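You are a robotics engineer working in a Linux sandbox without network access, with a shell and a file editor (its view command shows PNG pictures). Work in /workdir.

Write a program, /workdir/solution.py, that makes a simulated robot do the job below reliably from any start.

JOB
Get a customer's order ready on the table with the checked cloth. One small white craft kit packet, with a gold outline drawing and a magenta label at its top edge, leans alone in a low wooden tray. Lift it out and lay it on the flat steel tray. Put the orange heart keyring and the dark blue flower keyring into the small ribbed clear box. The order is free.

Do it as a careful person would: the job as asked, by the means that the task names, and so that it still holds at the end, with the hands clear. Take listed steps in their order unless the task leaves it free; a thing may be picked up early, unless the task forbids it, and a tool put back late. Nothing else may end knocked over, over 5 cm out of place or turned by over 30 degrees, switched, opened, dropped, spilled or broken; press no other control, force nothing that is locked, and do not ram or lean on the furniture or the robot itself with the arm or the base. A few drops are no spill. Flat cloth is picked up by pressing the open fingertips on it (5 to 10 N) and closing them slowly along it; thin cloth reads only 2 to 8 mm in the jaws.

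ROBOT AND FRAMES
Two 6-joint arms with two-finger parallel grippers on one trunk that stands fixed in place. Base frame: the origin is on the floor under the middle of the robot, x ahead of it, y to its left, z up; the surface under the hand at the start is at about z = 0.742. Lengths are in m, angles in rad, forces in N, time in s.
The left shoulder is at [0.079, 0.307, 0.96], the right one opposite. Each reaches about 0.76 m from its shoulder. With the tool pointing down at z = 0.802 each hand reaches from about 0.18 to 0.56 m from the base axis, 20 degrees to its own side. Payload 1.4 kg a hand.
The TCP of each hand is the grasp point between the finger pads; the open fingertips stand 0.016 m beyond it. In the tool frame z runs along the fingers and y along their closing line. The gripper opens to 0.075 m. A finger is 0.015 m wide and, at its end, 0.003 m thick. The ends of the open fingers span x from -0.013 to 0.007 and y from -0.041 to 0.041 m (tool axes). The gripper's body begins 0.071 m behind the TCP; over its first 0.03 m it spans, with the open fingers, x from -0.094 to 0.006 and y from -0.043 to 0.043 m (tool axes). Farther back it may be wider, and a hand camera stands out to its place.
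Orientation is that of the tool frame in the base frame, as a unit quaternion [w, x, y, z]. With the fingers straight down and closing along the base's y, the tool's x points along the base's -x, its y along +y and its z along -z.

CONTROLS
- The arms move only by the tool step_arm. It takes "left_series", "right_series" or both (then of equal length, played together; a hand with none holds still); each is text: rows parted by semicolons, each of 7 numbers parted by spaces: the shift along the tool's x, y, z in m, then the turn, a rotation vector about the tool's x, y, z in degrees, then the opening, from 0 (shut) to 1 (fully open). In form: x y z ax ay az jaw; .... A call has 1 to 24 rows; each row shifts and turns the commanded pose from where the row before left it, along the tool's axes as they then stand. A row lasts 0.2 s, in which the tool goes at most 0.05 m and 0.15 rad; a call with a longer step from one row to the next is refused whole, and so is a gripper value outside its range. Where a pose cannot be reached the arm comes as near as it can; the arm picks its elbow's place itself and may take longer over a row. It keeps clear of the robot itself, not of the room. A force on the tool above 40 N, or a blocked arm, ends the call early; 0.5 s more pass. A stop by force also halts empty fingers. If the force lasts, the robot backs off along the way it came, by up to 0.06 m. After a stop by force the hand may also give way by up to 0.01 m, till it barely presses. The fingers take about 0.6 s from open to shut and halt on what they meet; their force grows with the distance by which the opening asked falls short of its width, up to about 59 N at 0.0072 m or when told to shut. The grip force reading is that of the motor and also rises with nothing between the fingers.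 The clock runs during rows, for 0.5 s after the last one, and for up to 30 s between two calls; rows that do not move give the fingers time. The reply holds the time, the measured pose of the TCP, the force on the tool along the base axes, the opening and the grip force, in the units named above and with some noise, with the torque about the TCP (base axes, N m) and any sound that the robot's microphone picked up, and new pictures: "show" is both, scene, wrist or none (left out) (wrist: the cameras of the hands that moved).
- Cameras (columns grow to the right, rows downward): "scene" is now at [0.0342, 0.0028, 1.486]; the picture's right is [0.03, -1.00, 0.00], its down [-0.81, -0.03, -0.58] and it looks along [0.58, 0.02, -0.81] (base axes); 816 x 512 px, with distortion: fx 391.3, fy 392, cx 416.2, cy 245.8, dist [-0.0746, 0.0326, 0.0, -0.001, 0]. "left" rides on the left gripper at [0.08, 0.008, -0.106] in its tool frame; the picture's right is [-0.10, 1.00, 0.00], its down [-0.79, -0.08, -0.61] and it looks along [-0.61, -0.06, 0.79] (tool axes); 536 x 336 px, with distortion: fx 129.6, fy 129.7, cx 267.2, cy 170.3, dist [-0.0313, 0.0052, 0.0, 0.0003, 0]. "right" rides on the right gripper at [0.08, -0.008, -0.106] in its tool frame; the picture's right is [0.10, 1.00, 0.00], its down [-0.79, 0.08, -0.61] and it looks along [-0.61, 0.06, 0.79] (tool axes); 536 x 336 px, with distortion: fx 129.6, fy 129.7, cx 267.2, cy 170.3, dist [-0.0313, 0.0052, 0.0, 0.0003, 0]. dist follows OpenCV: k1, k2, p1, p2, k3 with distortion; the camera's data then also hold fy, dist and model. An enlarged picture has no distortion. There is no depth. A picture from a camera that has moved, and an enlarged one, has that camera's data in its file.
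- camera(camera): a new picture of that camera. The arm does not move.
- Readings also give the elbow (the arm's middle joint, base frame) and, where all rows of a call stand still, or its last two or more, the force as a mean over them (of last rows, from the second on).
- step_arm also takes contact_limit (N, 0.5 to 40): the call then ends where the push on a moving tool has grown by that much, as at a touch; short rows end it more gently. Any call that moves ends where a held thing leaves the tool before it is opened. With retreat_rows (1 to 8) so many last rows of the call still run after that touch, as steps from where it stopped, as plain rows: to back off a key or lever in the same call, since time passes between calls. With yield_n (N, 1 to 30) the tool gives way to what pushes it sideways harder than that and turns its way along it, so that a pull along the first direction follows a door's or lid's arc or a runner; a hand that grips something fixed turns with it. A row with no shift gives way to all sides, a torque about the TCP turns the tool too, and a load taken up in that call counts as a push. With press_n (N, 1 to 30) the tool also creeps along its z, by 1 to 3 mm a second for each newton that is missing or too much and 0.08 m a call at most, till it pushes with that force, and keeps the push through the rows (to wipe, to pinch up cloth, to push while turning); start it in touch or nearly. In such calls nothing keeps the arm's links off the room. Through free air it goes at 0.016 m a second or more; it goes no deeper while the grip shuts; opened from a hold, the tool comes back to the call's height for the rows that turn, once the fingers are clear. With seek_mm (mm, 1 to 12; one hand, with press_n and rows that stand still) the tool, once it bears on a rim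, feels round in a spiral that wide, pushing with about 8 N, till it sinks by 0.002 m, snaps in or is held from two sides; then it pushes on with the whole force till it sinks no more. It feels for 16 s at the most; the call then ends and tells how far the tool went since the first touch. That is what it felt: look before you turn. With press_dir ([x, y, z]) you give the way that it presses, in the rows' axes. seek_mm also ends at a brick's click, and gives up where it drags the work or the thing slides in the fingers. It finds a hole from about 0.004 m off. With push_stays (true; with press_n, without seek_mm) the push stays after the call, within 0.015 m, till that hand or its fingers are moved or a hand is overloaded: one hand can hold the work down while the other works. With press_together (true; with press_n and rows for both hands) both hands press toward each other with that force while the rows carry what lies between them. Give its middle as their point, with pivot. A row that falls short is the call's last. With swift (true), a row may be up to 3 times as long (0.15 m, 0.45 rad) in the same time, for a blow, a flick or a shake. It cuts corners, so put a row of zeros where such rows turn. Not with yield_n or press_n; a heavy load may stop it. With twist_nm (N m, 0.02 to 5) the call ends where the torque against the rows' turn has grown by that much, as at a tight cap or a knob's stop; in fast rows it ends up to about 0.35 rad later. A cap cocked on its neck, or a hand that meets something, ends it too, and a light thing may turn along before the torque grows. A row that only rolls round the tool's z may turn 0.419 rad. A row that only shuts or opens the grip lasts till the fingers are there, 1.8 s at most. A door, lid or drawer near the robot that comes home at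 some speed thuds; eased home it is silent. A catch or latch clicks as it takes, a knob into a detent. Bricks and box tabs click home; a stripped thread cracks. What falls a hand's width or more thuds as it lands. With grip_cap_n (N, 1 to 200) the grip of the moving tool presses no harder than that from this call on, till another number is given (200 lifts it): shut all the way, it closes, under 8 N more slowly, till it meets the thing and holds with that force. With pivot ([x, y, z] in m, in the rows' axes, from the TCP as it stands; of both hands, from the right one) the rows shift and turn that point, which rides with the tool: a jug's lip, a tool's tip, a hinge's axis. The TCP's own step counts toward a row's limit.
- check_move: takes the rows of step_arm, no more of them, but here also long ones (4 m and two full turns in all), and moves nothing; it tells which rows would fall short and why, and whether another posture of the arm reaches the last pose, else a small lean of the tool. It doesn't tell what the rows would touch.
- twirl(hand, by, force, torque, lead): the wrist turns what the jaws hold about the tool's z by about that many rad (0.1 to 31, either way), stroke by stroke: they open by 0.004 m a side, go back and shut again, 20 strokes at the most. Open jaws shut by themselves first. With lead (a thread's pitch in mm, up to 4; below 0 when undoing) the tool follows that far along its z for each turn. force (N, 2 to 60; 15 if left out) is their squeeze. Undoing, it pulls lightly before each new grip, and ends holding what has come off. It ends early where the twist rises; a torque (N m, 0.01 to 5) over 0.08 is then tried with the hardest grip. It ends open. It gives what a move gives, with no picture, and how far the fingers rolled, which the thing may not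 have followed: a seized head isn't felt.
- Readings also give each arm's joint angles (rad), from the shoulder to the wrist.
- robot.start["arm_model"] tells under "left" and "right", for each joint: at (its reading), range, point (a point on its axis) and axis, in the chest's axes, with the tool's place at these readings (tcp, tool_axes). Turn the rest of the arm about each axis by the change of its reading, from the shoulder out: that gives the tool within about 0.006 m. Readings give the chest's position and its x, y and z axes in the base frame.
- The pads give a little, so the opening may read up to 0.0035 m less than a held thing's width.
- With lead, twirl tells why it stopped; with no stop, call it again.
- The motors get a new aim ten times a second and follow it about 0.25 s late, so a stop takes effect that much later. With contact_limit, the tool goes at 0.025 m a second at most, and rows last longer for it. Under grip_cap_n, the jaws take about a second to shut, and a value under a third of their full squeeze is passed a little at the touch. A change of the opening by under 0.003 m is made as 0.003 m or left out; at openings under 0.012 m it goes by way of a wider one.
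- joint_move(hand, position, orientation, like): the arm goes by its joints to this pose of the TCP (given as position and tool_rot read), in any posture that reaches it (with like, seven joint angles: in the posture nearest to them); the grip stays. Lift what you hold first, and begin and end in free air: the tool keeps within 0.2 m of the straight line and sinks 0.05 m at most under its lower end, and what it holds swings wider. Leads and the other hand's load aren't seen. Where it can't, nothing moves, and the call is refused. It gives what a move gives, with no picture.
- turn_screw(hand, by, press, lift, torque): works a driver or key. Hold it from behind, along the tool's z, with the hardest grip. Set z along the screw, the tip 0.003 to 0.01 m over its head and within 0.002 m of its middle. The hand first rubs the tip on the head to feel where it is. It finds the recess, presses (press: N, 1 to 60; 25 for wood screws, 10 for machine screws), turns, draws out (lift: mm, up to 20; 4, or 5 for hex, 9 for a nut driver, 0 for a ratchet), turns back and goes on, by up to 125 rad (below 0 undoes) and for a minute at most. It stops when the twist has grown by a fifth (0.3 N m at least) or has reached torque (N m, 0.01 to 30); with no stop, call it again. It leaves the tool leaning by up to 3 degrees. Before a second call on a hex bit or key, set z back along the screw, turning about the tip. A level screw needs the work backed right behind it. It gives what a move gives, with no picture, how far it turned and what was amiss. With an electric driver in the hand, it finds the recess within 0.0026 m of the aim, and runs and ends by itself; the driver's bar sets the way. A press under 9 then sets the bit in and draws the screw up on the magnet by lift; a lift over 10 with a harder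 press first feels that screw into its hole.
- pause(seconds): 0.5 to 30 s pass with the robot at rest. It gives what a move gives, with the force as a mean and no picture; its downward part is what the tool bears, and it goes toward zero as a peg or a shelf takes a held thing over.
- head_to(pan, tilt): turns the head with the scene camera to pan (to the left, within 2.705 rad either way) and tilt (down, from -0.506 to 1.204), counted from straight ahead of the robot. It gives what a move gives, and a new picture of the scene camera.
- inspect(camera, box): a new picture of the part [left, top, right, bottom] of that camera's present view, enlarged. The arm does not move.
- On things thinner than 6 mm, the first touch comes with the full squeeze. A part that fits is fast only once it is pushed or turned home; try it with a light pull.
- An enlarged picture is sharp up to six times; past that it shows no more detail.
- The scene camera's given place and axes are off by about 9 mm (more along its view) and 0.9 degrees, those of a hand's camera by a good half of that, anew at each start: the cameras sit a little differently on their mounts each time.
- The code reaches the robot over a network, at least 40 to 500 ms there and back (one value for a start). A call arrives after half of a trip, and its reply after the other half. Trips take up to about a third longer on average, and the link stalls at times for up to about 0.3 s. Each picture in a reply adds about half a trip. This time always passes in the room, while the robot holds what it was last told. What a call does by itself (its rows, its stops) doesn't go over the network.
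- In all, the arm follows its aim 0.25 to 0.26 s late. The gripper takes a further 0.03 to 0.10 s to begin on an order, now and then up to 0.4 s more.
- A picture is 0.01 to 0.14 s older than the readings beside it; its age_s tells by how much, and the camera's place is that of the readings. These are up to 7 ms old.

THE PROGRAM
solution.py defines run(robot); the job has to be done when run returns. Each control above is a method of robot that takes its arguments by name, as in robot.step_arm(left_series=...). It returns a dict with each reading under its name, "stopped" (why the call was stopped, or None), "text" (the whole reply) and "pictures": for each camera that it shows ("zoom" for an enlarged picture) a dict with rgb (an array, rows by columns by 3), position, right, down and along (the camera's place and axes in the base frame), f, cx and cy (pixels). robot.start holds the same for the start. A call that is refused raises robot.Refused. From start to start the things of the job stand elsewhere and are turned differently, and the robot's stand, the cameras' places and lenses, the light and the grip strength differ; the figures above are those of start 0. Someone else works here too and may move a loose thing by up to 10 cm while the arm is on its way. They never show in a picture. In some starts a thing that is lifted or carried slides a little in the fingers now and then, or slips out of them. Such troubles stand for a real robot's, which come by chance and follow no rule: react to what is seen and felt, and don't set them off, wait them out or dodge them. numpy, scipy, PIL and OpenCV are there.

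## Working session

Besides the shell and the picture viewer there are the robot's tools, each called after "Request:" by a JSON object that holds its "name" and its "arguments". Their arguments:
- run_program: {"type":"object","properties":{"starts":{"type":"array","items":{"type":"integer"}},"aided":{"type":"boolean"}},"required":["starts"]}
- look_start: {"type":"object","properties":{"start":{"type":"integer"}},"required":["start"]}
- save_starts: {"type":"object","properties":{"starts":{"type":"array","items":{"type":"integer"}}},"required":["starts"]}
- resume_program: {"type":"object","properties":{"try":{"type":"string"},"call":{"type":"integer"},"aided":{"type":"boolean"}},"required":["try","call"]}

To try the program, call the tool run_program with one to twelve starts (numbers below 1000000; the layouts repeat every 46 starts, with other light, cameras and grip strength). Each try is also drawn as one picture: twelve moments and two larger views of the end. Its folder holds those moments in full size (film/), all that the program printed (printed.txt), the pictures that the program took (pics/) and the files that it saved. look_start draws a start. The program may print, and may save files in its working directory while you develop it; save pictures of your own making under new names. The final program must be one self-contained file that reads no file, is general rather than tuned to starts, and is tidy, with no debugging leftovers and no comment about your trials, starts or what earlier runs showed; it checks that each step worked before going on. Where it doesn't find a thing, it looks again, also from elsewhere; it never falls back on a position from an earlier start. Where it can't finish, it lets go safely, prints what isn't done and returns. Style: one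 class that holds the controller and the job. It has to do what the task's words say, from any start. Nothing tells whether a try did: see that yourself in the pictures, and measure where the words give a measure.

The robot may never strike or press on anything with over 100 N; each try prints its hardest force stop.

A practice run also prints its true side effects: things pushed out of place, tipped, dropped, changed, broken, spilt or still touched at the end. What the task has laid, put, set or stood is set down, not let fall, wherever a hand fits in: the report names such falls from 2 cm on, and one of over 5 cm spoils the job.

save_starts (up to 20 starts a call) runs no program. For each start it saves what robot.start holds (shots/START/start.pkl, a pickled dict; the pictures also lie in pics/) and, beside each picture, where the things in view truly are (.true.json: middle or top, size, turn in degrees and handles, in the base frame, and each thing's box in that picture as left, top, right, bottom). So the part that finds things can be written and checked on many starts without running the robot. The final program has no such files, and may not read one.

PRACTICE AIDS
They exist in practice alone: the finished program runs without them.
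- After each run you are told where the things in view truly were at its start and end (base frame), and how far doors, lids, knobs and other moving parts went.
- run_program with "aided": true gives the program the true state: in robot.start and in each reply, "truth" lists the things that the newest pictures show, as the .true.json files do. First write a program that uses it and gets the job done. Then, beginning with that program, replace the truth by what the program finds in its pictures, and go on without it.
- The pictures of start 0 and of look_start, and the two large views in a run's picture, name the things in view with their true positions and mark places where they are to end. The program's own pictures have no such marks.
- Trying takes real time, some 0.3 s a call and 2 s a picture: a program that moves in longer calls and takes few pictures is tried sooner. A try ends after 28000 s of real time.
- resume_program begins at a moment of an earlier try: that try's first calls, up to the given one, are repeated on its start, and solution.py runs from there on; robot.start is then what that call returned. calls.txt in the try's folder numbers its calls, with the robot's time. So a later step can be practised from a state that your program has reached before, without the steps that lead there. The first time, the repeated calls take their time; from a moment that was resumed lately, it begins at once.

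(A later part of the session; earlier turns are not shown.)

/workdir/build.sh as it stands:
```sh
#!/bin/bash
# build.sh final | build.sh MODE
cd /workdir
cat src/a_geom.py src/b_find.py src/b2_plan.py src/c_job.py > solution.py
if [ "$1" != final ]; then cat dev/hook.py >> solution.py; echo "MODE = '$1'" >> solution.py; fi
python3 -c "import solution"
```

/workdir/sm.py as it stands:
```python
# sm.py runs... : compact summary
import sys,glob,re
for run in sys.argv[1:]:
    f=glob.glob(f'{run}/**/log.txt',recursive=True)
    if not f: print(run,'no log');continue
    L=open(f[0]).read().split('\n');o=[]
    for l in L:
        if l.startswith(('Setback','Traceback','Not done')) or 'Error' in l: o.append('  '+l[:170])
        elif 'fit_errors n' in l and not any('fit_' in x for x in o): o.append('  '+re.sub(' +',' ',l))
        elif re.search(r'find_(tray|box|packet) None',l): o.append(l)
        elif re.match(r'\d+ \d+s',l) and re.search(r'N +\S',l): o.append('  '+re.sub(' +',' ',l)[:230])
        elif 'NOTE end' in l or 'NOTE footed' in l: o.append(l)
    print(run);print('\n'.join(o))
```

```bash
cd /workdir && cat src/b_find.py
```

```text
# ---------------------------------------------------------------- the tray and the box

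def line_depths(view, phase, centre, half):
    """Points on the cloth's lines, each with its share of its borders' brightness and with that brightness."""
    points, ratios, borders = [], [], []
    for axis in (0, 1):
        lines = np.arange(np.ceil((centre[axis] - half - phase[axis]) / CHECK),
                          (centre[axis] + half - phase[axis]) / CHECK) * CHECK + phase[axis]
        along = centre[1 - axis] + np.arange(-half, half, 0.0015)
        along = along[np.abs(wrap(along - phase[1 - axis], CHECK)) > 0.003]
        spots = np.full((len(lines) * len(along), 1, 3), TABLE)
        spots[:, 0, axis], spots[:, 0, 1 - axis] = np.repeat(lines, len(along)), np.tile(along, len(lines))
        across = np.array([-6, -5, -1, -0.5, 0, 0.5, 1, 5, 6])[:, None] * np.eye(3)[axis] / 1000
        colours, inside = sample(view, spots + across)
        grey = colours.mean(2)[inside.all(1)] + 1
        points.append(spots[inside.all(1), 0])
        borders.append(np.minimum(grey[:, :2].mean(1), grey[:, -2:].mean(1)))
        ratios.append(grey[:, 2:-2].min(1) / borders[-1])
    return np.concatenate(points), np.concatenate(ratios), np.concatenate(borders)


def outside(places, size, camera, points):
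    """How far the sight lines to points on the table pass outside a block at each (x, y, yaw)."""
    half_ray = (camera - points)[:, :2] * size[2] / (camera[2] - TABLE) / 2
    cos, sin = np.cos(places[:, 2:]), np.sin(places[:, 2:])
    dx, dy = points[:, 0] + half_ray[:, 0] - places[:, :1], points[:, 1] + half_ray[:, 1] - places[:, 1:2]
    x, y = cos * dx + sin * dy, cos * dy - sin * dx
    rx, ry = cos * half_ray[:, 0] + sin * half_ray[:, 1], cos * half_ray[:, 1] - sin * half_ray[:, 0]
    sideways = (np.abs(x * ry - y * rx) - size[0] * np.abs(ry) - size[1] * np.abs(rx)) / (np.hypot(rx, ry) + 1e-9)
    return np.maximum(np.maximum(np.abs(x) - size[0] - np.abs(rx), np.abs(y) - size[1] - np.abs(ry)), sideways)


def block_score(size, camera, points, within, around, band):
    """Scores places of a block by the marks of the points that it hides and of those next to it."""
    def score(places):
        gap = outside(places, size, camera, points)
        hidden = np.clip(0.5 - gap / 0.002, 0, 1)
        return hidden @ within + ((1 - hidden) * np.clip(1 - gap / band, 0, 1)) @ around
    return score


def find_tray(view, phase, centre, reach, known=None):
    """The steel tray as (x, y, yaw): the block of its size at which the cloth's lines end.

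    A known place is kept if it fits nearly as well, since the packet may hide some of the tray's sides.
    """
    points, ratios, _ = line_depths(view, phase, centre, reach + 0.2)
    clear = ratios < 0.5
    spots, ends = points[clear], points[np.abs(np.convolve(clear, np.repeat([1, -1], 5), "same")) == 5]

    def score(places, band=0.005, every=1):
        on_border = np.clip(1 - np.abs(outside(places, TRAY, view.p, ends)) / band, 0, 1)
        return on_border.sum(1) - 0.1 * every * (outside(places, TRAY, view.p, spots[::every]) < -band).sum(1)

    place, _ = grid_search(lambda places: score(places, 0.012, 4), [*centre[:2], 0],
                           [reach, reach, 0.5], [0.007, 0.007, 0.07])
    place, best = grid_search(score, place, [0.009, 0.009, 0.06], [0.001, 0.001, 0.01])
    if known is not None and (best < 8 or score(known[None])[0] > 0.5 * best):
        return known
    snug = block_score(TRAY, view.p, spots, -np.ones(len(spots)), np.ones(len(spots)), 0.010)
    return grid_search(snug, place, [0.008, 0.006, 0.02], [0.002, 0.002, 0.01])[0] if best >= 8 else None


def outline_score(view, phase, centre, z):
    """Scores places of the box by the edges in the picture that run along its sides at the height z.

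    Points and directions in the plane are complex numbers here. The cloth's own lines are left out.
    """
    points = patch(centre, 0.11, z, 0.0005)
    dx, dy = np.gradient(ndimage.gaussian_filter(np.log(sample(view, points)[0].mean(2) + 10), 1.4), 0.5)
    off_lines = np.abs(wrap(at_height(view.p, points - view.p, TABLE)[..., :2] - phase, CHECK)).min(2) > 0.004
    grain = ndimage.gaussian_filter(off_lines * (dx + 1j * dy) ** 2 / (dx ** 2 + dy ** 2 + 1e-4), 2)
    outward = np.repeat([1, 1j, -1, -1j], 22)
    sides = outward * (BOX[0] - 0.0013 + 1j * np.tile(np.linspace(-0.032, 0.032, 22), 4))

    def score(places):
        turn = np.exp(1j * places[:, 2:])
        at = np.round(((places[:, :2] - points[0, 0, :2]) @ [[1], [1j]] + turn * sides) / 0.0005)
        return (grain[at.real.astype(int), at.imag.astype(int)] / (turn * outward) ** 2).real.sum(1)
    return score


def find_box(view, phase, centre, reach):
    """The clear box as (x, y, yaw): the block of its size in which the cloth's lines look pale or are outshone."""
    points, ratios, borders = line_depths(view, phase, centre, reach + 0.16)
    clear, pale = ratios < 0.5, (ratios >= 0.5) & (ratios < 0.93)
    within, around = np.select([clear, pale], [-2.0, 1.0], 0.2), 1.0 * clear
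    rough = block_score(BOX, view.p, points[::4], within[::4], around[::4], 0.02)
    place, _ = grid_search(rough, [*centre[:2], 0], [reach, reach, 0.6], [0.008, 0.008, 0.3])
    near = outside(place[None], BOX, view.p, points)[0] < 0.045
    lines = block_score(BOX, view.p, points[near], 0.25 * within[near], 0.25 * around[near], 0.008)
    rim, foot = (outline_score(view, phase, place, TABLE + height) for height in (BOX[2] - 0.0005, 0.002))
    for spans, steps in (([0.027, 0.027, 0.78], [0.003, 0.003, 0.078]), ([0.003, 0.003, 0.06], [0.001, 0.001, 0.01])):
        place, _ = grid_search(lambda places: lines(places) + rim(places) + foot(places), place, spans, steps)
    gap = outside(place[None], BOX, view.p, points)[0]
    hidden, beside = gap < -0.002, (gap > 0.002) & (gap < 0.015)
    if hidden.sum() < 60 or beside.sum() < 30:
        return None
    milky = pale[hidden].mean() > 0.23 or np.median(borders[hidden]) > 1.2 * np.median(borders[beside])
    return place if milky and clear[hidden].mean() < 0.12 and clear[beside].mean() > 0.25 else None


# ---------------------------------------------------------------- the keyrings

Charm = namedtuple("Charm", "name hue saturations outline symmetry ring grips")
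RING = 0.0105   # radius of a key ring
ROUND = np.linspace(0, 2 * np.pi, 120, endpoint=False)


def centred(outline):
    moments = cv2.moments(outline.astype(np.float32))
    return outline - np.array([moments["m10"], moments["m01"]]) / moments["m00"]


# Outlines lie about their centroids, with the ring on the x axis. A grip is the direction in which
# the jaws close (degrees), how far to the left of the centroid they do, the width there and a rating.
HEART = Charm("orange heart keyring", (8, 34), (0.6, 0.48, 0.36),
              centred(0.001375 * np.c_[13 * np.cos(ROUND) - 5 * np.cos(2 * ROUND) - 2 * np.cos(3 * ROUND)
                                       - np.cos(4 * ROUND), 16 * np.sin(ROUND) ** 3]),
              1, 0.0275, [(90, -0.004, 0.043, 0.15), (48, 0, 0.038, 0), (132, 0, 0.038, 0)])
FLOWER = Charm("dark blue flower keyring", (205, 250), (0.45, 0.33, 0.22),
               (0.0172 + 0.0032 * np.cos(5 * (ROUND + np.pi / 2)))[:, None] * np.c_[np.cos(ROUND), np.sin(ROUND)],
               5, 0.0275, [(90, 0, 0.039, 0.05), (54, 0, 0.039, 0), (126, 0, 0.039, 0)])


def ring_direction(view, charm, middle):
    """The direction from a keyring's middle in which the edges in the picture run most nearly round a ring."""
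    angles = ROUND[:, None, None] + np.linspace(-2.1, 2.1, 45)[:, None]
    radii = RING + np.arange(-6, 7) * 0.0005
    x = middle[0] + charm.ring * np.cos(ROUND)[:, None, None] + radii * np.cos(angles)
    y = middle[1] + charm.ring * np.sin(ROUND)[:, None, None] + radii * np.sin(angles)
    points = np.stack([x, y, np.full(x.shape, TABLE + 0.003)], -1).reshape(-1, len(radii), 3)
    grey = ndimage.gaussian_filter(np.log(sample(view, points)[0].mean(2).reshape(x.shape) + 10), (0, 0.5, 1))
    along, across = ((slope ** 2).mean(2) for slope in np.gradient(grey, 1, 0.5, axis=(1, 2)))
    return ROUND[((across - along) / (across + along + 1e-4)).mean(1).argmax()]


def find_charm(view, charm, centre, half):
    """A keyring that lies flat, as (x, y, yaw of its ring); None unless nearly all of its outline shows."""
    area = 1e6 * cv2.contourArea(charm.outline.astype(np.float32))
    points = patch(centre, half, TABLE + 0.004)
    colours, inside = sample(whitened(view), points)
    blobs = []
    for saturation in charm.saturations:
        labels = ndimage.label(ndimage.binary_opening(hue_mask(colours, *charm.hue, saturation) & inside))[0]
        blobs += [labels == k for k, size in enumerate(np.bincount(labels.ravel())) if 0.75 * area < size < 1.7 * area]
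    best, place = 0.72, None
    for blob in blobs:
        pixel = np.array(ndimage.center_of_mass(blob))
        for yaw in np.arange(0, 2 * np.pi / charm.symmetry, 0.04):
            shape = np.zeros(blob.shape, np.uint8)
            corners = (pixel + 1040 * charm.outline @ spin(yaw)[:2, :2].T)[:, ::-1]
            cv2.fillPoly(shape, [np.round(16 * corners).astype(np.int32)], 1, shift=4)
            overlap = np.count_nonzero(shape & blob) / np.count_nonzero(shape | blob)
            if overlap > best:
                best, place = overlap, np.r_[points[blob].mean(0)[:2], yaw]
    if place is not None and charm.symmetry > 1:
        place[2] = ring_direction(view, charm, place)
    return place


def find_charms(view, centre):
    """The places of the keyrings that lie flat on the cloth about the centre, by name."""
    places = {charm.name: find_charm(view, charm, centre, 0.26) for charm in (HEART, FLOWER)}
    return {name: place for name, place in places.items() if place is not None}


def squares_off(views, places):
    """By how many squares of the cloth the views must be shifted to show the keyrings at their places."""
    votes = []
    for view in views:
        for charm in (HEART, FLOWER):
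            seen = find_charm(view, charm, places[charm.name], 0.08) if charm.name in places else None
            if seen is not None and norm(wrap((places[charm.name] - seen)[:2], CHECK)) < 0.008:
                votes.append((places[charm.name] - seen)[:2] / CHECK)
    return np.round(np.median(votes, axis=0)) if votes else np.zeros(2)


def shows_in_box(view, charm, box):
    """Whether a good part of the keyring's colour shows on the floor of the box."""
    points = patch((0, 0), BOX[0] - 0.004, TABLE + 0.01) @ spin(box[2]).T + np.r_[box[:2], 0]
    colours, inside = sample(whitened(view), points)
    return np.count_nonzero(hue_mask(colours, *charm.hue, charm.saturations[-1]) & inside) > 300


# ---------------------------------------------------------------- the packet
# Its frame lies in the middle of its face: x across it, y down from the top edge, z out of the face.

LABEL = np.array([[0.0335, -0.1275, 0], [0.1186, -0.1275, 0], [0.1186, -0.072, 0], [0.0335, -0.072, 0]])
BORDER = np.array([[-0.0667, -0.0717, 0], [0.0667, -0.0717, 0], [0.0667, 0.0879, 0], [-0.0667, 0.0879, 0]])


def side_points(corners, count):
    """Points along the sides of a quadrangle, and the outward direction at each."""
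    sides = np.roll(corners, -1, 0) - corners
    points = corners[:, None] + np.linspace(0.06, 0.94, count)[:, None] * sides[:, None]
    outward = np.cross(sides, UP) / np.linalg.norm(sides, axis=1)[:, None]
    return points.reshape(-1, 3), np.repeat(outward, count, 0)


def track_packet(view, pose, ties=None):
    """Draws a guess of the packet's pose onto its label and gold border; also the share of each found.

    ties(pose) gives further misses, in mm, from what the packet is known to rest on.
    """
    (label, label_out), (border, border_out) = side_points(LABEL, 12), side_points(BORDER, 28)
    points, outward = np.r_[label, border], np.r_[label_out, border_out]
    on_label = np.arange(len(points)) < len(label)
    for width in (0.012, 0.006, 0.003, 0.002):
        here, beside, ahead = (project(view, placed(pose, points + 0.001 * way))
                               for way in (0, outward, np.cross(outward, UP)))
        along, across = ahead - here, beside - here
        scale = np.abs(along[:, 0] * across[:, 1] - along[:, 1] * across[:, 0]) / np.linalg.norm(along, axis=1)
        stretch = np.clip(0.8 * view.K[0, 0] * 0.001 / norm(pose.p - view.p) / (scale + 1e-9), 1, 4)
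        offsets = stretch[:, None] * np.arange(-width - 0.002, width + 0.0021, 0.00025)
        local = points[:, None] + offsets[..., None] * outward[:, None]
        colours, inside = sample(view, placed(pose, local))
        red, green, blue = np.moveaxis(ndimage.gaussian_filter1d(colours, 1.5, axis=1), 2, 0)
        total = red + green + blue + 20
        magenta, gold = (np.minimum(red, blue) - green) / total, (red - blue) / total
        edge = np.where(magenta[:, 4:-12] - magenta[:, 12:-4] > 0.04, magenta[:, 6:-10] - magenta[:, 10:-6], 0)
        ridge = gold[:, 8:-8] - np.maximum(gold[:, :-16], gold[:, 16:])
        strength = np.where(on_label[:, None], edge, ridge) * inside.all(1)[:, None]
        found = strength.max(1) > 0.012
        if found.sum() < 20:
            return pose, 0.0, 0.0
        sight = (placed(pose, local[np.arange(len(points)), 8 + strength.argmax(1)]) - view.p)[found]

        def misses(x):
            R, p = rot(x[:3]) @ pose.R, pose.p + x[3:]
            origin, direction = (view.p - p) @ R, sight @ R
            on_face = origin - direction * origin[2] / direction[:, 2:]
            off = 1000 * ((on_face - points[found]) * outward[found]).sum(1) / stretch[found]
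            limit = 150 * width
            return np.r_[limit * np.sign(off) * np.sqrt(np.log1p((off / limit) ** 2)), 3 * x[:3], 20 * x[3:],
                         ties(Pose(p, R)) if ties else []]

        fit = least_squares(misses, np.zeros(6), x_scale=[1, 1, 1, 0.1, 0.1, 0.1], max_nfev=30)
        pose = Pose(pose.p + fit.x[3:], rot(fit.x[:3]) @ pose.R)
    found[found] = np.abs(fit.fun[:found.sum()]) < 0.43
    return pose, found[on_label].mean(), found[~on_label].mean()


def label_outlines(view):
    """Convex outlines of the largest magenta areas in the picture."""
    mask = hue_mask(cv2.GaussianBlur(view.rgb, (0, 0), 1), 295, 343, 0.42).astype(np.uint8)
    contours = cv2.findContours(mask, cv2.RETR_EXTERNAL, cv2.CHAIN_APPROX_NONE)[0]
    hulls = sorted((cv2.convexHull(c) for c in contours), key=cv2.contourArea, reverse=True)
    return [hull for hull in hulls[:6] if cv2.contourArea(hull) > 60]


def find_packet(view, guesses=(), ties=None):
    """The packet's pose, from the guesses and from every way that a magenta area can be its label."""
    guesses = list(guesses)
    for hull in label_outlines(view)[:3]:
        corners = cv2.approxPolyDP(hull, 0.03 * cv2.arcLength(hull, True), True)[::-1, 0].astype(float)
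        for turn in range(4 if len(corners) == 4 else 0):
            _, turns, shifts, _ = cv2.solvePnPGeneric(LABEL, np.roll(corners, turn, 0), view.K, view.dist,
                                                      flags=cv2.SOLVEPNP_IPPE)
            guesses += [chain(view, Pose(t.ravel(), rot(r.ravel()))) for r, t in zip(turns, shifts)]
    facing = [g for g in guesses if g.R[:, 2] @ (view.p - g.p) > 0 and TABLE - 0.1 < g.p[2] < TABLE + 0.4]
    fits = [fit for fit in (track_packet(view, g, ties) for g in facing)
            if fit[1] > 0.4 and fit[2] > (0.2 if ties else 0.4)]
    return track_packet(view, max(fits, key=lambda fit: fit[1] + 2 * fit[2])[0], ties)[0] if fits else None
```

```bash
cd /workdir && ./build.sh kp
```

```text
(no output)
```

Request:
{"name": "run_program", "arguments": {"starts": [167,125,170,171,172,173,184,185,186,187,188,189], "aided": true}}

```text
start 167: the program ran to its end; ended at 254 s after 145 calls; force stops 0; side effects: none; picture: runs/029_start167/film.png
truly, at the start (base frame, m): bird small batik kit middle [0.53, 0.267, 0.827], turned 180.0 degrees; bun tray middle [0.5, 0.05, 0.751], turned 180.0 degrees; heart keyring middle [0.411, -0.117, 0.745], turned -167.0 degrees; ribbed clear box middle [0.481, -0.272, 0.767], turned -1.0 degrees; flower keyring middle [0.545, -0.146, 0.745], turned -130.0 degrees; wooden small kit tray middle [0.51, 0.27, 0.82], turned 180.0 degrees; heart keyring middle [0.688, -0.086, 0.949], turned -141.0 degrees; wooden big kit tray middle [0.685, 0.565, 1.03], turned 180.0 degrees; flower large batik kit middle [0.685, 0.519, 1.111], turned 180.0 degrees; fish large batik kit middle [0.685, 0.527, 1.106], turned 180.0 degrees; turtle large batik kit middle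 [0.685, 0.51, 1.119], turned 180.0 degrees; butterfly large batik kit middle [0.685, 0.536, 1.104], turned 180.0 degrees; star keyring middle [0.735, -0.144, 0.949], turned -141.0 degrees; star keyring middle [0.689, -0.088, 1.169], turned -141.0 degrees
truly, at the end (base frame, m): bird small batik kit middle [0.495, 0.046, 0.761], turned 91.0 degrees; bun tray middle [0.498, 0.049, 0.751], turned 180.0 degrees; heart keyring middle [0.478, -0.273, 0.749], turned -93.0 degrees; ribbed clear box middle [0.481, -0.272, 0.767], turned -1.0 degrees; flower keyring middle [0.481, -0.272, 0.755], turned -89.0 degrees; wooden small kit tray middle [0.51, 0.269, 0.82], turned 180.0 degrees; wooden big kit tray middle [0.685, 0.565, 1.03], turned 180.0 degrees; fish large batik kit middle [0.685, 0.527, 1.106], turned 180.0 degrees; flower large batik kit middle [0.685, 0.519, 1.111], turned 180.0 degrees; butterfly large batik kit middle [0.685, 0.536, 1.104], turned 180.0 degrees

start 125: the program ran to its end; ended at 247 s after 122 calls; force stops 0; side effects: none; picture: runs/029_start125/film.png
truly, at the start (base frame, m): bird small batik kit middle [0.53, 0.267, 0.827], turned 180.0 degrees; bun tray middle [0.5, 0.05, 0.751], turned 180.0 degrees; heart keyring middle [0.466, -0.148, 0.745], turned 124.0 degrees; ribbed clear box middle [0.412, -0.262, 0.767], turned -72.0 degrees; flower keyring middle [0.543, -0.236, 0.745], turned -1.0 degrees; wooden small kit tray middle [0.51, 0.27, 0.82], turned 180.0 degrees; heart keyring middle [0.688, -0.086, 0.949], turned -141.0 degrees; star keyring middle [0.735, -0.144, 0.949], turned -141.0 degrees; wooden big kit tray middle [0.685, 0.565, 1.03], turned 180.0 degrees; star keyring middle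 [0.689, -0.088, 1.169], turned -141.0 degrees; flower large batik kit middle [0.685, 0.519, 1.111], turned 180.0 degrees; fish large batik kit middle [0.685, 0.527, 1.106], turned 180.0 degrees; turtle large batik kit middle [0.685, 0.51, 1.119], turned 180.0 degrees; butterfly large batik kit middle [0.685, 0.536, 1.104], turned 180.0 degrees; pegboard stand middle [0.756, -0.155, 1.06], turned 129.0 degrees; flower keyring middle [0.778, -0.2, 0.949], turned -141.0 degrees
truly, at the end (base frame, m): bird small batik kit middle [0.499, 0.046, 0.761], turned 91.0 degrees; bun tray middle [0.5, 0.05, 0.751], turned 180.0 degrees; heart keyring middle [0.407, -0.266, 0.749], turned 108.0 degrees; ribbed clear box middle [0.412, -0.262, 0.767], turned -72.0 degrees; flower keyring middle [0.413, -0.263, 0.756], turned -71.0 degrees; wooden small kit tray middle [0.51, 0.268, 0.82], turned 180.0 degrees; wooden big kit tray middle [0.685, 0.565, 1.03], turned 180.0 degrees; fish large batik kit middle [0.685, 0.527, 1.106], turned 180.0 degrees; butterfly large batik kit middle [0.685, 0.536, 1.104], turned 180.0 degrees; flower large batik kit middle [0.685, 0.519, 1.111], turned 180.0 degrees; turtle large batik kit middle [0.685, 0.51, 1.119], turned 180.0 degrees

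start 170: the program ran to its end; ended at 204 s after 122 calls; force stops 0; side effects: none; picture: runs/029_start170/film.png
truly, at the start (base frame, m): bird small batik kit middle [0.529, 0.217, 0.827], turned 180.0 degrees; bun tray middle [0.5, 0.0, 0.751], turned 180.0 degrees; heart keyring middle [0.435, -0.17, 0.745], turned 107.0 degrees; ribbed clear box middle [0.492, -0.306, 0.767], turned 59.0 degrees; flower keyring middle [0.52, -0.189, 0.745], turned -97.0 degrees; wooden small kit tray middle [0.51, 0.22, 0.82], turned 180.0 degrees; heart keyring middle [0.688, -0.136, 0.949], turned -141.0 degrees; wooden big kit tray middle [0.685, 0.515, 1.03], turned 180.0 degrees; butterfly large batik kit middle [0.685, 0.486, 1.104], turned 180.0 degrees; fish large batik kit middle [0.685, 0.477, 1.106], turned 180.0 degrees; flower large batik kit middle [0.685, 0.469, 1.111], turned 180.0 degrees; turtle large batik kit middle [0.685, 0.46, 1.119], turned 180.0 degrees; star keyring middle [0.735, -0.194, 0.949], turned -141.0 degrees; star keyring middle [0.689, -0.138, 1.169], turned -141.0 degrees
truly, at the end (base frame, m): bird small batik kit middle [0.508, -0.008, 0.764], turned 89.0 degrees; bun tray middle [0.499, 0.0, 0.751], turned 180.0 degrees; heart keyring middle [0.484, -0.305, 0.749], turned 60.0 degrees; ribbed clear box middle [0.491, -0.307, 0.767], turned 59.0 degrees; flower keyring middle [0.494, -0.309, 0.756], turned -125.0 degrees; wooden small kit tray middle [0.51, 0.221, 0.82], turned 180.0 degrees; wooden big kit tray middle [0.685, 0.515, 1.03], turned 180.0 degrees; butterfly large batik kit middle [0.685, 0.486, 1.104], turned 180.0 degrees

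start 171: the program ran to its end; ended at 188 s after 127 calls; force stops 0; side effects: none; picture: runs/029_start171/film.png
truly, at the start (base frame, m): bird small batik kit middle [0.53, 0.267, 0.827], turned 180.0 degrees; bun tray middle [0.5, 0.05, 0.751], turned 180.0 degrees; heart keyring middle [0.466, -0.148, 0.745], turned 124.0 degrees; ribbed clear box middle [0.412, -0.262, 0.767], turned -72.0 degrees; flower keyring middle [0.543, -0.236, 0.745], turned -1.0 degrees; wooden small kit tray middle [0.51, 0.27, 0.82], turned 180.0 degrees; wooden big kit tray middle [0.685, 0.565, 1.03], turned 180.0 degrees; heart keyring middle [0.688, -0.086, 0.949], turned -141.0 degrees; flower large batik kit middle [0.685, 0.519, 1.111], turned 180.0 degrees; fish large batik kit middle [0.685, 0.527, 1.106], turned 180.0 degrees; turtle large batik kit middle [0.685, 0.51, 1.119], turned 180.0 degrees; butterfly large batik kit middle [0.685, 0.536, 1.104], turned 180.0 degrees
truly, at the end (base frame, m): bird small batik kit middle [0.507, 0.046, 0.761], turned 91.0 degrees; bun tray middle [0.499, 0.05, 0.751], turned -180.0 degrees; heart keyring middle [0.406, -0.266, 0.749], turned 107.0 degrees; ribbed clear box middle [0.411, -0.263, 0.767], turned -72.0 degrees; flower keyring middle [0.412, -0.263, 0.756], turned -69.0 degrees; wooden small kit tray middle [0.51, 0.269, 0.82], turned 180.0 degrees; wooden big kit tray middle [0.685, 0.565, 1.03], turned 180.0 degrees; fish large batik kit middle [0.685, 0.527, 1.106], turned 180.0 degrees; butterfly large batik kit middle [0.685, 0.536, 1.104], turned 180.0 degrees; flower large batik kit middle [0.685, 0.519, 1.111], turned 180.0 degrees; turtle large batik kit middle [0.685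, 0.51, 1.119], turned 180.0 degrees

start 172: the program ran to its end; ended at 180 s after 115 calls; force stops 0; side effects: none; picture: runs/029_start172/film.png
truly, at the start (base frame, m): bird small batik kit middle [0.53, 0.317, 0.827], turned 180.0 degrees; bun tray middle [0.5, 0.1, 0.751], turned 180.0 degrees; heart keyring middle [0.403, -0.105, 0.745], turned -73.0 degrees; ribbed clear box middle [0.525, -0.2, 0.767], turned -119.0 degrees; flower keyring middle [0.521, -0.06, 0.745], turned -124.0 degrees; wooden small kit tray middle [0.51, 0.32, 0.82], turned 180.0 degrees; heart keyring middle [0.688, -0.036, 0.949], turned -141.0 degrees; star keyring middle [0.735, -0.094, 0.949], turned -141.0 degrees; star keyring middle [0.689, -0.038, 1.169], turned -141.0 degrees; wooden big kit tray middle [0.685, 0.615, 1.03], turned 180.0 degrees
truly, at the end (base frame, m): bird small batik kit middle [0.498, 0.095, 0.76], turned 90.0 degrees; bun tray middle [0.499, 0.1, 0.751], turned 180.0 degrees; heart keyring middle [0.522, -0.201, 0.749], turned -116.0 degrees; ribbed clear box middle [0.524, -0.201, 0.767], turned -119.0 degrees; flower keyring middle [0.521, -0.211, 0.755], turned -156.0 degrees; wooden small kit tray middle [0.51, 0.32, 0.82], turned 180.0 degrees; wooden big kit tray middle [0.685, 0.615, 1.03], turned 180.0 degrees

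start 173: the program ran to its end; ended at 208 s after 123 calls; force stops 0; side effects: none; picture: runs/029_start173/film.png
truly, at the start (base frame, m): bird small batik kit middle [0.53, 0.267, 0.827], turned 180.0 degrees; bun tray middle [0.5, 0.05, 0.751], turned 180.0 degrees; heart keyring middle [0.366, -0.126, 0.745], turned 136.0 degrees; ribbed clear box middle [0.416, -0.26, 0.767], turned 174.0 degrees; flower keyring middle [0.543, -0.206, 0.745], turned -88.0 degrees; wooden small kit tray middle [0.51, 0.27, 0.82], turned 180.0 degrees; heart keyring middle [0.688, -0.086, 0.949], turned -141.0 degrees; wooden big kit tray middle [0.685, 0.565, 1.03], turned 180.0 degrees; star keyring middle [0.735, -0.144, 0.949], turned -141.0 degrees; star keyring middle [0.689, -0.088, 1.169], turned -141.0 degrees; flower large batik kit middle [0.685, 0.519, 1.111], turned 180.0 degrees; fish large batik kit middle [0.685, 0.527, 1.106], turned 180.0 degrees; butterfly large batik kit middle [0.685, 0.536, 1.104], turned 180.0 degrees; turtle large batik kit middle [0.685, 0.51, 1.119], turned 180.0 degrees; pegboard stand middle [0.756, -0.155, 1.06], turned 129.0 degrees
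truly, at the end (base frame, m): bird small batik kit middle [0.509, 0.044, 0.764], turned 90.0 degrees; bun tray middle [0.499, 0.05, 0.751], turned 180.0 degrees; heart keyring middle [0.413, -0.26, 0.749], turned 86.0 degrees; ribbed clear box middle [0.416, -0.26, 0.767], turned 174.0 degrees; flower keyring middle [0.414, -0.261, 0.756], turned -93.0 degrees; wooden small kit tray middle [0.51, 0.27, 0.82], turned 180.0 degrees; wooden big kit tray middle [0.685, 0.565, 1.03], turned 180.0 degrees; butterfly large batik kit middle [0.685, 0.536, 1.104], turned 180.0 degrees; fish large batik kit middle [0.685, 0.527, 1.106], turned 180.0 degrees; flower large batik kit middle [0.685, 0.519, 1.111], turned 180.0 degrees; turtle large batik kit middle [0.685, 0.51, 1.119], turned 180.0 degrees

start 184: the program ran to its end; ended at 203 s after 136 calls; force stops 0; side effects: none; picture: runs/029_start184/film.png
truly, at the start (base frame, m): bird small batik kit middle [0.529, 0.217, 0.827], turned 180.0 degrees; bun tray middle [0.5, 0.0, 0.751], turned 180.0 degrees; heart keyring middle [0.361, -0.199, 0.745], turned -116.0 degrees; ribbed clear box middle [0.405, -0.338, 0.767], turned -125.0 degrees; flower keyring middle [0.538, -0.186, 0.745], turned -65.0 degrees; heart keyring middle [0.688, -0.136, 0.949], turned -141.0 degrees; wooden small kit tray middle [0.51, 0.22, 0.82], turned 180.0 degrees; star keyring middle [0.735, -0.194, 0.949], turned -141.0 degrees; wooden big kit tray middle [0.685, 0.515, 1.03], turned 180.0 degrees; star keyring middle [0.689, -0.138, 1.169], turned -141.0 degrees; fish large batik kit middle [0.685, 0.477, 1.106], turned 180.0 degrees; flower large batik kit middle [0.685, 0.469, 1.111], turned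 180.0 degrees; butterfly large batik kit middle [0.685, 0.486, 1.104], turned 180.0 degrees; turtle large batik kit middle [0.685, 0.46, 1.119], turned 180.0 degrees; pegboard stand middle [0.756, -0.205, 1.06], turned 129.0 degrees; flower keyring middle [0.778, -0.25, 0.949], turned -141.0 degrees
truly, at the end (base frame, m): bird small batik kit middle [0.51, -0.002, 0.761], turned 91.0 degrees; bun tray middle [0.5, 0.0, 0.751], turned 180.0 degrees; heart keyring middle [0.401, -0.337, 0.749], turned -125.0 degrees; ribbed clear box middle [0.405, -0.338, 0.767], turned -125.0 degrees; flower keyring middle [0.405, -0.339, 0.755], turned -129.0 degrees; wooden small kit tray middle [0.51, 0.22, 0.82], turned 180.0 degrees; wooden big kit tray middle [0.685, 0.515, 1.03], turned 180.0 degrees; butterfly large batik kit middle [0.685, 0.486, 1.104], turned 180.0 degrees; fish large batik kit middle [0.685, 0.477, 1.106], turned 180.0 degrees; flower large batik kit middle [0.685, 0.469, 1.111], turned 180.0 degrees; turtle large batik kit middle [0.685, 0.46, 1.119], turned 180.0 degrees

start 185: the program ran to its end; ended at 203 s after 131 calls; force stops 0; side effects: none; picture: runs/029_start185/film.png
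truly, at the start (base frame, m): bird small batik kit middle [0.529, 0.217, 0.827], turned 180.0 degrees; bun tray middle [0.5, 0.0, 0.751], turned 180.0 degrees; heart keyring middle [0.463, -0.143, 0.745], turned 90.0 degrees; ribbed clear box middle [0.386, -0.346, 0.767], turned 112.0 degrees; flower keyring middle [0.534, -0.234, 0.745], turned -102.0 degrees; wooden small kit tray middle [0.51, 0.22, 0.82], turned 180.0 degrees; heart keyring middle [0.688, -0.136, 0.949], turned -141.0 degrees; wooden big kit tray middle [0.685, 0.515, 1.03], turned 180.0 degrees; fish large batik kit middle [0.685, 0.477, 1.106], turned 180.0 degrees; butterfly large batik kit middle [0.685, 0.486, 1.104], turned 180.0 degrees; flower large batik kit middle [0.685, 0.469, 1.111], turned 180.0 degrees; turtle large batik kit middle [0.685, 0.46, 1.119], turned 180.0 degrees; star keyring middle [0.735, -0.194, 0.949], turned -141.0 degrees; star keyring middle [0.689, -0.138, 1.169], turned -141.0 degrees
truly, at the end (base frame, m): bird small batik kit middle [0.5, -0.01, 0.764], turned 90.0 degrees; bun tray middle [0.5, 0.0, 0.751], turned 180.0 degrees; heart keyring middle [0.382, -0.349, 0.749], turned 112.0 degrees; ribbed clear box middle [0.385, -0.346, 0.767], turned 112.0 degrees; flower keyring middle [0.386, -0.345, 0.756], turned -64.0 degrees; wooden big kit tray middle [0.685, 0.515, 1.03], turned 180.0 degrees; wooden small kit tray middle [0.51, 0.22, 0.82], turned 180.0 degrees; butterfly large batik kit middle [0.685, 0.486, 1.104], turned 180.0 degrees; fish large batik kit middle [0.685, 0.477, 1.106], turned 180.0 degrees; flower large batik kit middle [0.685, 0.469, 1.111], turned 180.0 degrees; turtle large batik kit middle [0.685, 0.46, 1.119],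 turned 180.0 degrees

start 186: the program ran to its end; ended at 192 s after 122 calls; force stops 0; side effects: none; picture: runs/029_start186/film.png
truly, at the start (base frame, m): bird small batik kit middle [0.58, 0.267, 0.827], turned 180.0 degrees; bun tray middle [0.55, 0.05, 0.751], turned 180.0 degrees; heart keyring middle [0.446, -0.171, 0.745], turned 135.0 degrees; ribbed clear box middle [0.535, -0.279, 0.767], turned -120.0 degrees; flower keyring middle [0.56, -0.12, 0.745], turned 73.0 degrees; wooden small kit tray middle [0.56, 0.27, 0.82], turned 180.0 degrees; heart keyring middle [0.738, -0.086, 0.949], turned -141.0 degrees
truly, at the end (base frame, m): bird small batik kit middle [0.557, 0.043, 0.764], turned 90.0 degrees; bun tray middle [0.55, 0.05, 0.751], turned 180.0 degrees; heart keyring middle [0.529, -0.279, 0.749], turned 59.0 degrees; ribbed clear box middle [0.534, -0.28, 0.767], turned -119.0 degrees; flower keyring middle [0.536, -0.273, 0.756], turned 25.0 degrees; wooden small kit tray middle [0.56, 0.269, 0.82], turned 180.0 degrees

start 187: the program ran to its end; ended at 180 s after 123 calls; force stops 0; side effects: none; picture: runs/029_start187/film.png
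truly, at the start (base frame, m): bird small batik kit middle [0.58, 0.267, 0.827], turned 180.0 degrees; bun tray middle [0.55, 0.05, 0.751], turned 180.0 degrees; heart keyring middle [0.506, -0.151, 0.745], turned -55.0 degrees; ribbed clear box middle [0.475, -0.27, 0.767], turned 144.0 degrees; flower keyring middle [0.596, -0.202, 0.745], turned 135.0 degrees; wooden small kit tray middle [0.56, 0.27, 0.82], turned 180.0 degrees
truly, at the end (base frame, m): bird small batik kit middle [0.549, 0.047, 0.761], turned 92.0 degrees; bun tray middle [0.549, 0.05, 0.751], turned -180.0 degrees; heart keyring middle [0.472, -0.269, 0.749], turned -131.0 degrees; ribbed clear box middle [0.475, -0.27, 0.767], turned 144.0 degrees; flower keyring middle [0.469, -0.271, 0.756], turned 87.0 degrees; wooden small kit tray middle [0.56, 0.269, 0.82], turned -180.0 degrees

start 188: the program ran to its end; ended at 250 s after 157 calls; force stops 0; side effects: none; picture: runs/029_start188/film.png
truly, at the start (base frame, m): bird small batik kit middle [0.579, 0.217, 0.827], turned 180.0 degrees; bun tray middle [0.55, 0.0, 0.751], turned 180.0 degrees; heart keyring middle [0.463, -0.156, 0.745], turned -121.0 degrees; ribbed clear box middle [0.476, -0.26, 0.767], turned 86.0 degrees; flower keyring middle [0.587, -0.259, 0.745], turned -3.0 degrees; wooden small kit tray middle [0.56, 0.22, 0.82], turned 180.0 degrees; heart keyring middle [0.738, -0.136, 0.949], turned -141.0 degrees; wooden big kit tray middle [0.735, 0.515, 1.03], turned 180.0 degrees
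truly, at the end (base frame, m): bird small batik kit middle [0.552, -0.005, 0.761], turned 91.0 degrees; bun tray middle [0.55, 0.0, 0.751], turned 180.0 degrees; heart keyring middle [0.474, -0.261, 0.749], turned -89.0 degrees; ribbed clear box middle [0.476, -0.26, 0.767], turned 86.0 degrees; flower keyring middle [0.475, -0.256, 0.756], turned -55.0 degrees; wooden small kit tray middle [0.56, 0.219, 0.82], turned 180.0 degrees

start 189: the program ran to its end; ended at 245 s after 162 calls; force stops 0; side effects: none; picture: runs/029_start189/film.png
truly, at the start (base frame, m): bird small batik kit middle [0.53, 0.267, 0.827], turned 180.0 degrees; bun tray middle [0.5, 0.05, 0.751], turned 180.0 degrees; heart keyring middle [0.421, -0.158, 0.745], turned 19.0 degrees; ribbed clear box middle [0.525, -0.281, 0.767], turned 161.0 degrees; flower keyring middle [0.514, -0.136, 0.745], turned 157.0 degrees; wooden small kit tray middle [0.51, 0.27, 0.82], turned 180.0 degrees; heart keyring middle [0.688, -0.086, 0.949], turned -141.0 degrees; wooden big kit tray middle [0.685, 0.565, 1.03], turned 180.0 degrees; flower large batik kit middle [0.685, 0.519, 1.111], turned 180.0 degrees; fish large batik kit middle [0.685, 0.527, 1.106], turned 180.0 degrees; butterfly large batik kit middle [0.685, 0.536, 1.104], turned 180.0 degrees; turtle large batik kit middle [0.685, 0.51, 1.119], turned 180.0 degrees; star keyring middle [0.735, -0.144, 0.949], turned -141.0 degrees
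truly, at the end (base frame, m): bird small batik kit middle [0.508, 0.043, 0.764], turned 90.0 degrees; bun tray middle [0.5, 0.05, 0.751], turned 180.0 degrees; heart keyring middle [0.528, -0.281, 0.749], turned 164.0 degrees; ribbed clear box middle [0.525, -0.281, 0.767], turned 161.0 degrees; flower keyring middle [0.522, -0.278, 0.756], turned 67.0 degrees; wooden small kit tray middle [0.51, 0.27, 0.82], turned 180.0 degrees; wooden big kit tray middle [0.685, 0.565, 1.03], turned 180.0 degrees; butterfly large batik kit middle [0.685, 0.536, 1.104], turned 180.0 degrees; fish large batik kit middle [0.685, 0.527, 1.106], turned 180.0 degrees; flower large batik kit middle [0.685, 0.519, 1.111], turned 180.0 degrees; turtle large batik kit middle [0.685, 0.51, 1.119], turned 180.0 degrees
```

```bash
cd /workdir && python3 sm.py runs/029_* | grep -v -e fit_errors -e NOTE
```

```text
runs/029_start125
runs/029_start167
  Setback: the fingers missed the orange heart keyring
runs/029_start170
  90 152s follow<park<lay_packet l [489.3 269.6 896.4] F [4. 0. 0.] open 0.0 39N stopped in row 6 (right hand): the held thing left the tool; the commanded pose is now the measured one
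  Setback: the left hand was stopped: stopped in row 6 (right hand): the held thing left the tool; the commanded pose is now the measured one
runs/029_start171
runs/029_start172
runs/029_start173
runs/029_start184
  Setback: the fingers missed the dark blue flower keyring
runs/029_start185
  Setback: the fingers missed the orange heart keyring
runs/029_start186
runs/029_start187
runs/029_start188
  93 143s follow<park<lay_packet l [544.2 271.3 886.7] F [0. 0. 1.] open 0.0 35N stopped in row 6 (right hand): the held thing left the tool; the commanded pose is now the measured one
  Setback: the left hand was stopped: stopped in row 6 (right hand): the held thing left the tool; the commanded pose is now the measured one
runs/029_start189
  Setback: the fingers missed the dark blue flower keyring
  74 123s follow<rise<drop_charm r [ 462. -172.1 832.6] F [-1. 0. -1.] open 27.6 0N stopped in row 3 (right hand): the held thing left the tool; the commanded pose is now the measured one
  Setback: the right hand was stopped: stopped in row 3 (right hand): the held thing left the tool; the commanded pose is now the measured one
```

```bash
cd /workdir && for s in 170 188; do f=$(find runs/029_start$s -name log.txt); grep -n -B14 -A32 "left the tool" $f | grep -v settled | cut -c1-190 | head -52; echo ------; done; cat t31.py
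```

```text
94-78 127s follow<push_up<take_packet l [515.  223.4 801.9] F [-3.  2.  2.] open 0.0 39N  
95-   find_packet [538.4 170.3 845.8] [89.7 49. ] [100.  79.]
96-80 134s follow<travel<take_packet r [ 466.9 -403.8  967.9] F [ 1. -1.  0.] open 65.5 0N  
97-81 139s follow<travel<take_packet r [457.8 -75.3 955.6] F [3. 2. 2.] open 65.5 0N  
98-82 141s follow<take_packet<serve_packet r [527.8  56.2 950.2] F [-6. -4.  2.] open 65.5 0N  
99-83 142s follow<settle<take_packet r [534.7  77.4 945.5] F [-6. -4.  1.] open 65.5 0N  
100-84 143s follow<settle<take_packet r [534.4  75.7 945. ] F [ 3.  2. -2.] open 65.5 0N  
102-85 144s follow<settle<take_packet r [536.8 103.7 933.9] F [-5. -4.  2.] open 65.5 0N  
103-86 145s follow<settle<take_packet r [539.7 103.8 937.2] F [-5. -3.  0.] open 65.5 0N  
105-87 148s grip<take_packet<serve_packet r [542.2  98.6 929. ] F [-2. -2.  3.] open 20.5 26N  
106-88 149s grip<holding<take_packet r [542.5  98.4 929.1] F [-2. -3.  0.] open 20.5 26N  
107-89 150s grip<holding<serve_packet r [542.5  98.4 929.1] F [-2. -2.  1.] open 20.5 26N  
108:90 152s follow<park<lay_packet l [489.3 269.6 896.4] F [4. 0. 0.] open 0.0 39N  stopped in row 6 (right hand): the held thing left the tool; the commanded pose is now the measured one
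109:Setback: the left hand was stopped: stopped in row 6 (right hand): the held thing left the tool; the commanded pose is now the measured one
110-93 156s grip<holding<serve_packet r [541.5  98.9 925.8] F [-0.  0. -0.] open 5.3 28N  
111-94 159s follow<travel<park l [270.5 468.  980.3] F [5. 2. 2.] open 0.0 39N  
112-95 160s grip<holding<see_hold r [541.5  98.9 925.8] F [ 0. -1.  0.] open 5.3 28N  
113-   find_packet [541.3 217.  883.8] [88. 18.] [100.  99.]
114-97 166s follow<lay_packet<serve_packet r [368.4   2.6 975.8] F [-0. -5. -0.] open 5.3 28N  
115-98 169s follow<lay_packet<serve_packet r [356.7 -16.3 973. ] F [ 0. -6. -1.] open 5.3 29N  
116-99 170s follow<settle<lay_packet r [397.1  -7.7 929.3] F [-3. -7.  0.] open 5.3 29N  
118-100 171s grip<holding<see_hold r [397.3  -7.2 929.8] F [-2. -4. -1.] open 5.3 28N  
119-   find_packet [503.   -4.8 881.1] [-0.1 24.7] [77. 95.]
120-102 173s follow<settle<lay_packet r [403.1  -9.1 882.8] F [-1. -1.  2.] open 5.3 29N  
122-103 174s grip<holding<see_hold r [403.1  -9.1 882.8] F [-1.  1.  1.] open 5.3 28N  
123-   find_packet [508.7  -7.6 833.1] [-0.5 25.8] [75. 95.]
124-105 176s follow<settle<lay_packet r [404.1  -8.3 866.9] F [-1. -0.  3.] open 5.3 28N  
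126-106 178s follow<lay_packet<serve_packet r [405.9  -8.5 867.9] F [-2. -4.  0.] open 20.5 0N  
127-107 179s follow<lay_packet<serve_packet r [408.3  -8.4 873.7] F [ 0.  0. -3.] open 35.4 0N  
128-108 180s follow<lay_packet<serve_packet r [413.7  -8.1 885.8] F [ 0. -0. -3.] open 50.6 1N  
129-109 184s follow<lay_packet<serve_packet r [395.3  -8.1 785.7] F [-2. -1.  2.] open 50.6 0N  
130-110 186s follow<lay_packet<serve_packet r [371.9  -6.6 789.8] F [ 3.  3. -3.] open 50.4 0N  
131-111 188s follow<rise<park r [370.2  -9.4 872.5] F [ 1. -1. -3.] open 50.6 0N  
132-112 193s follow<travel<park r [ 233.  -516.2  973.8] F [-1. -0. -0.] open 50.6 0N  
133-113 195s follow<travel<park r [ 199.8 -522.6  981.7] F [ 1. -1.  0.] open 50.6 0N  
134-   find_tray [502.    1.   -0.6]
135-   find_packet [505.3  -7.  771.4] [-1.1  1.4] [75. 96.]
136-   find_packet [506.3  -7.1 769.8] [-1.3  1.3] [ 79. 100.]
137-   find_box [ 495.  -309.   -31.6]
138-   find_charm None
139-   find_charm flower[ 499.4 -307.4  156. ]
140-   find_box [ 495.  -309.   -31.6]
141-   find_charm None
------
97-81 119s follow<push_up<take_packet l [568.1 256.7 805.6] F [-4.  2.  2.] open 0.0 35N  
98-   find_packet [588.  199.  834.7] [89.7 41.5] [100.  79.]
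99-83 121s follow<push_up<take_packet l [566.1 229.1 803.3] F [-9.  3.  2.] open 0.0 35N  
100-   find_packet [587.3 173.  846.2] [89.8 49. ] [100.  79.]
101-85 127s follow<travel<take_packet r [ 489.4 -398.3  966.9] F [ 1. -1.  0.] open 66.5 0N  
102-86 132s follow<travel<take_packet r [507.8 -74.3 955.2] F [-2. -1.  4.] open 66.5 0N  
103-87 134s follow<take_packet<serve_packet r [580.7  58.3 949.4] F [-7. -4.  0.] open 66.5 0N  
104-88 135s follow<settle<take_packet r [582.5  79.6 944.6] F [-7. -4. -0.] open 66.5 0N  
106-89 136s follow<settle<take_packet r [588.1 106.7 937. ] F [-11.  -6.   2.] open 66.5 0N  
108-90 139s grip<take_packet<serve_packet r [590.8 101.3 928. ] F [-5. -4.  2.] open 20.3 22N  
109-91 140s grip<holding<take_packet r [590.8 101.3 928.1] F [-5. -3.  2.] open 20.3 21N  
110-92 140s grip<holding<serve_packet r [590.8 101.3 928.1] F [-4. -4.  0.] open 20.3 21N  
111:93 143s follow<park<lay_packet l [544.2 271.3 886.7] F [0. 0. 1.] open 0.0 35N  stopped in row 6 (right hand): the held thing left the tool; the commanded pose is now the measured one
112:Setback: the left hand was stopped: stopped in row 6 (right hand): the held thing left the tool; the commanded pose is now the measured one
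113-96 145s grip<holding<serve_packet r [590.8 105.9 933.9] F [-0.  1. -1.] open 0.0 39N  
114-97 146s grip<find_free_packet<serve_packet r [591.1 105.7 933.8] F [-1. -0.  0.] open 55.3 0N  
115-98 149s follow<park<find_free_packet r [506.9 -71.  958.4] F [ 6.  2. -3.] open 55.3 0N  
116-99 155s follow<travel<park r [ 449.3 -443.2  967.3] F [-6.  3. -2.] open 55.3 0N  
117-100 160s follow<travel<park r [ 200.4 -519.2  978.8] F [ 2. -3.  2.] open 55.3 0N  
118-101 163s follow<travel<park l [272.9 471.3 980.8] F [ 4. -0.  2.] open 0.0 35N  
119-   find_tray [552.   5.   0.]
120-   find_packet [582.  220.2 828. ] [89.5 37.2] [81. 95.]
121-   find_packet [582.4 220.3 827.2] [89.6 37.1] [94. 95.]
122-105 169s follow<travel<push_up l [563.8 280.9 921.5] F [-11.   0.  -2.] open 0.0 35N  
123-106 171s follow<push_up<take_packet l [564.1 283.  830.7] F [2. 1. 3.] open 0.0 35N  
124-107 172s follow<push_up<take_packet l [562.5 282.1 804.4] F [6. 1. 5.] open 0.0 35N  
125-108 174s follow<push_up<take_packet l [570.7 255.6 805.9] F [-7.  3.  2.] open 0.0 36N  
126-   find_packet [591.7 198.9 834.5] [89.7 41.4] [100.  80.]
127-110 176s follow<push_up<take_packet l [563.2 230.9 801. ] F [2. 1. 4.] open 0.0 35N  
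128-   find_packet [588.1 172.7 846. ] [89.8 49. ] [100.  80.]
129-112 182s follow<travel<take_packet r [ 490.5 -398.   968.5] F [ 1. -1.  1.] open 66.1 0N  
130-113 187s follow<travel<take_packet r [507.8 -73.3 955.4] F [0. 0. 3.] open 66.1 0N  
131-114 189s follow<take_packet<serve_packet r [577.7  58.3 951.3] F [-7. -2.  1.] open 66.1 0N  
132-115 190s follow<settle<take_packet r [582.6  79.7 944.8] F [-8. -4.  2.] open 66.1 0N  
133-116 191s follow<settle<take_packet r [582.7  78.2 943. ] F [0. 0. 1.] open 66.1 0N  
134-117 192s follow<settle<take_packet r [583.9  76.7 942.4] F [-3. -1.  2.] open 66.1 0N  
135-118 193s follow<settle<take_packet r [583.   78.  943.1] F [-6. -4.  1.] open 66.1 0N  
137-119 194s follow<settle<take_packet r [587.9 106.7 940.4] F [-8. -6.  0.] open 66.1 0N  
138-120 195s follow<settle<take_packet r [587.9 108.3 934.8] F [-6. -4.  1.] open 66.1 0N  
139-121 196s follow<settle<take_packet r [589.1 106.3 934.5] F [ 9.  4. -2.] open 66.1 0N  
140-122 196s follow<settle<take_packet r [590.5 105.5 938.4] F [ 0.  1. -2.] open 66.1 0N  
142-123 199s grip<take_packet<serve_packet r [591.6  99.6 930.1] F [ 2.  0. -1.] open 19.9 22N  
143-124 200s grip<holding<take_packet r [591.6  99.6 930.1] F [1. 0. 0.] open 19.9 21N  
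144-125 201s grip<holding<serve_packet r [591.6  99.6 930.1] F [2. 0. 1.] open 19.9 21N  
------
import re,glob
from t21 import *
num=lambda s:[float(x) for x in re.findall(r'-?\d+\.?\d*',s)]
rows=[]
for f in sorted(glob.glob('runs/02[1-8]*/log.txt')):
    L=open(f).read().split('\n'); P=[];first=None;z=None
    for i,l in enumerate(L):
        if 'find_packet [' in l:
            v=num(l); R=packet_axes(*np.radians(v[3:5])); P.append(placed(Pose(np.array(v[:3])/1e3-R@[.009,0,-.0035],R),TOP_EDGE)); sl=v[4]
        if 'travel<push_up' in l: first=P[-1]; n=len(P)
        if 'settle<take_packet' in l: z=num(l.split('[')[1])
        if 'grip<take_packet' in l:
            g=num(l.split('[')[1]); rows.append((1e3*norm(P[-1]-first),1e3*(P[-1]-first)[1],sl,len(P)-n,float(re.search(r'open (\S+)',l)[1]),g[2]-z[2],f[5:-8]))
rows.sort()
for r in rows[:14]+rows[-5:]+[r for r in rows if r[4]>24]: print('%.1f dy %.1f slope %.1f pushes %d open %.1f dz %.1f %s'%r)
X=np.array([r[:6] for r in rows]); print(len(X),np.percentile(X,[0,25,50,75,100],axis=0))
arm=arm_for()
def arc(a,b):
    qa,qb=posture(arm,a),posture(arm,b); return max(forward(arm,qa+t*(qb-qa))[0].p[0] for t in np.linspace(0,1,30))
for sx,sy in ((.45,0),(.5,.05),(.55,0),(.55,.1)):
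    axes=packet_axes(np.pi/2,np.radians(15)); goal=chain(hung(np.array([sx+.038,sy+.092,.935]),TOP_EDGE,axes),Pose(TOP_EDGE + [0.01, 0.018, 0], spin(np.radians(-10)) @ EDGE_ON))
    far=Pose(goal.p + [-0.08, -0.18, 0.02], spin(-0.6) @ goal.R); site=np.array([sx,sy,TABLE])
    print(sx,sy,'max x from site: grasp %.0f far %.0f cal %.0f charm %.0f'%tuple(1e3*(arc(a,PARKED['right'])-sx) for a in (goal,far,Pose(site+(-0.06, -0.07, 0.16), packet_axes(0.1, 0.5) @ EDGE_ON),Pose(site+(.04,-.14,.13),pointing_down(0,.4)))))
```

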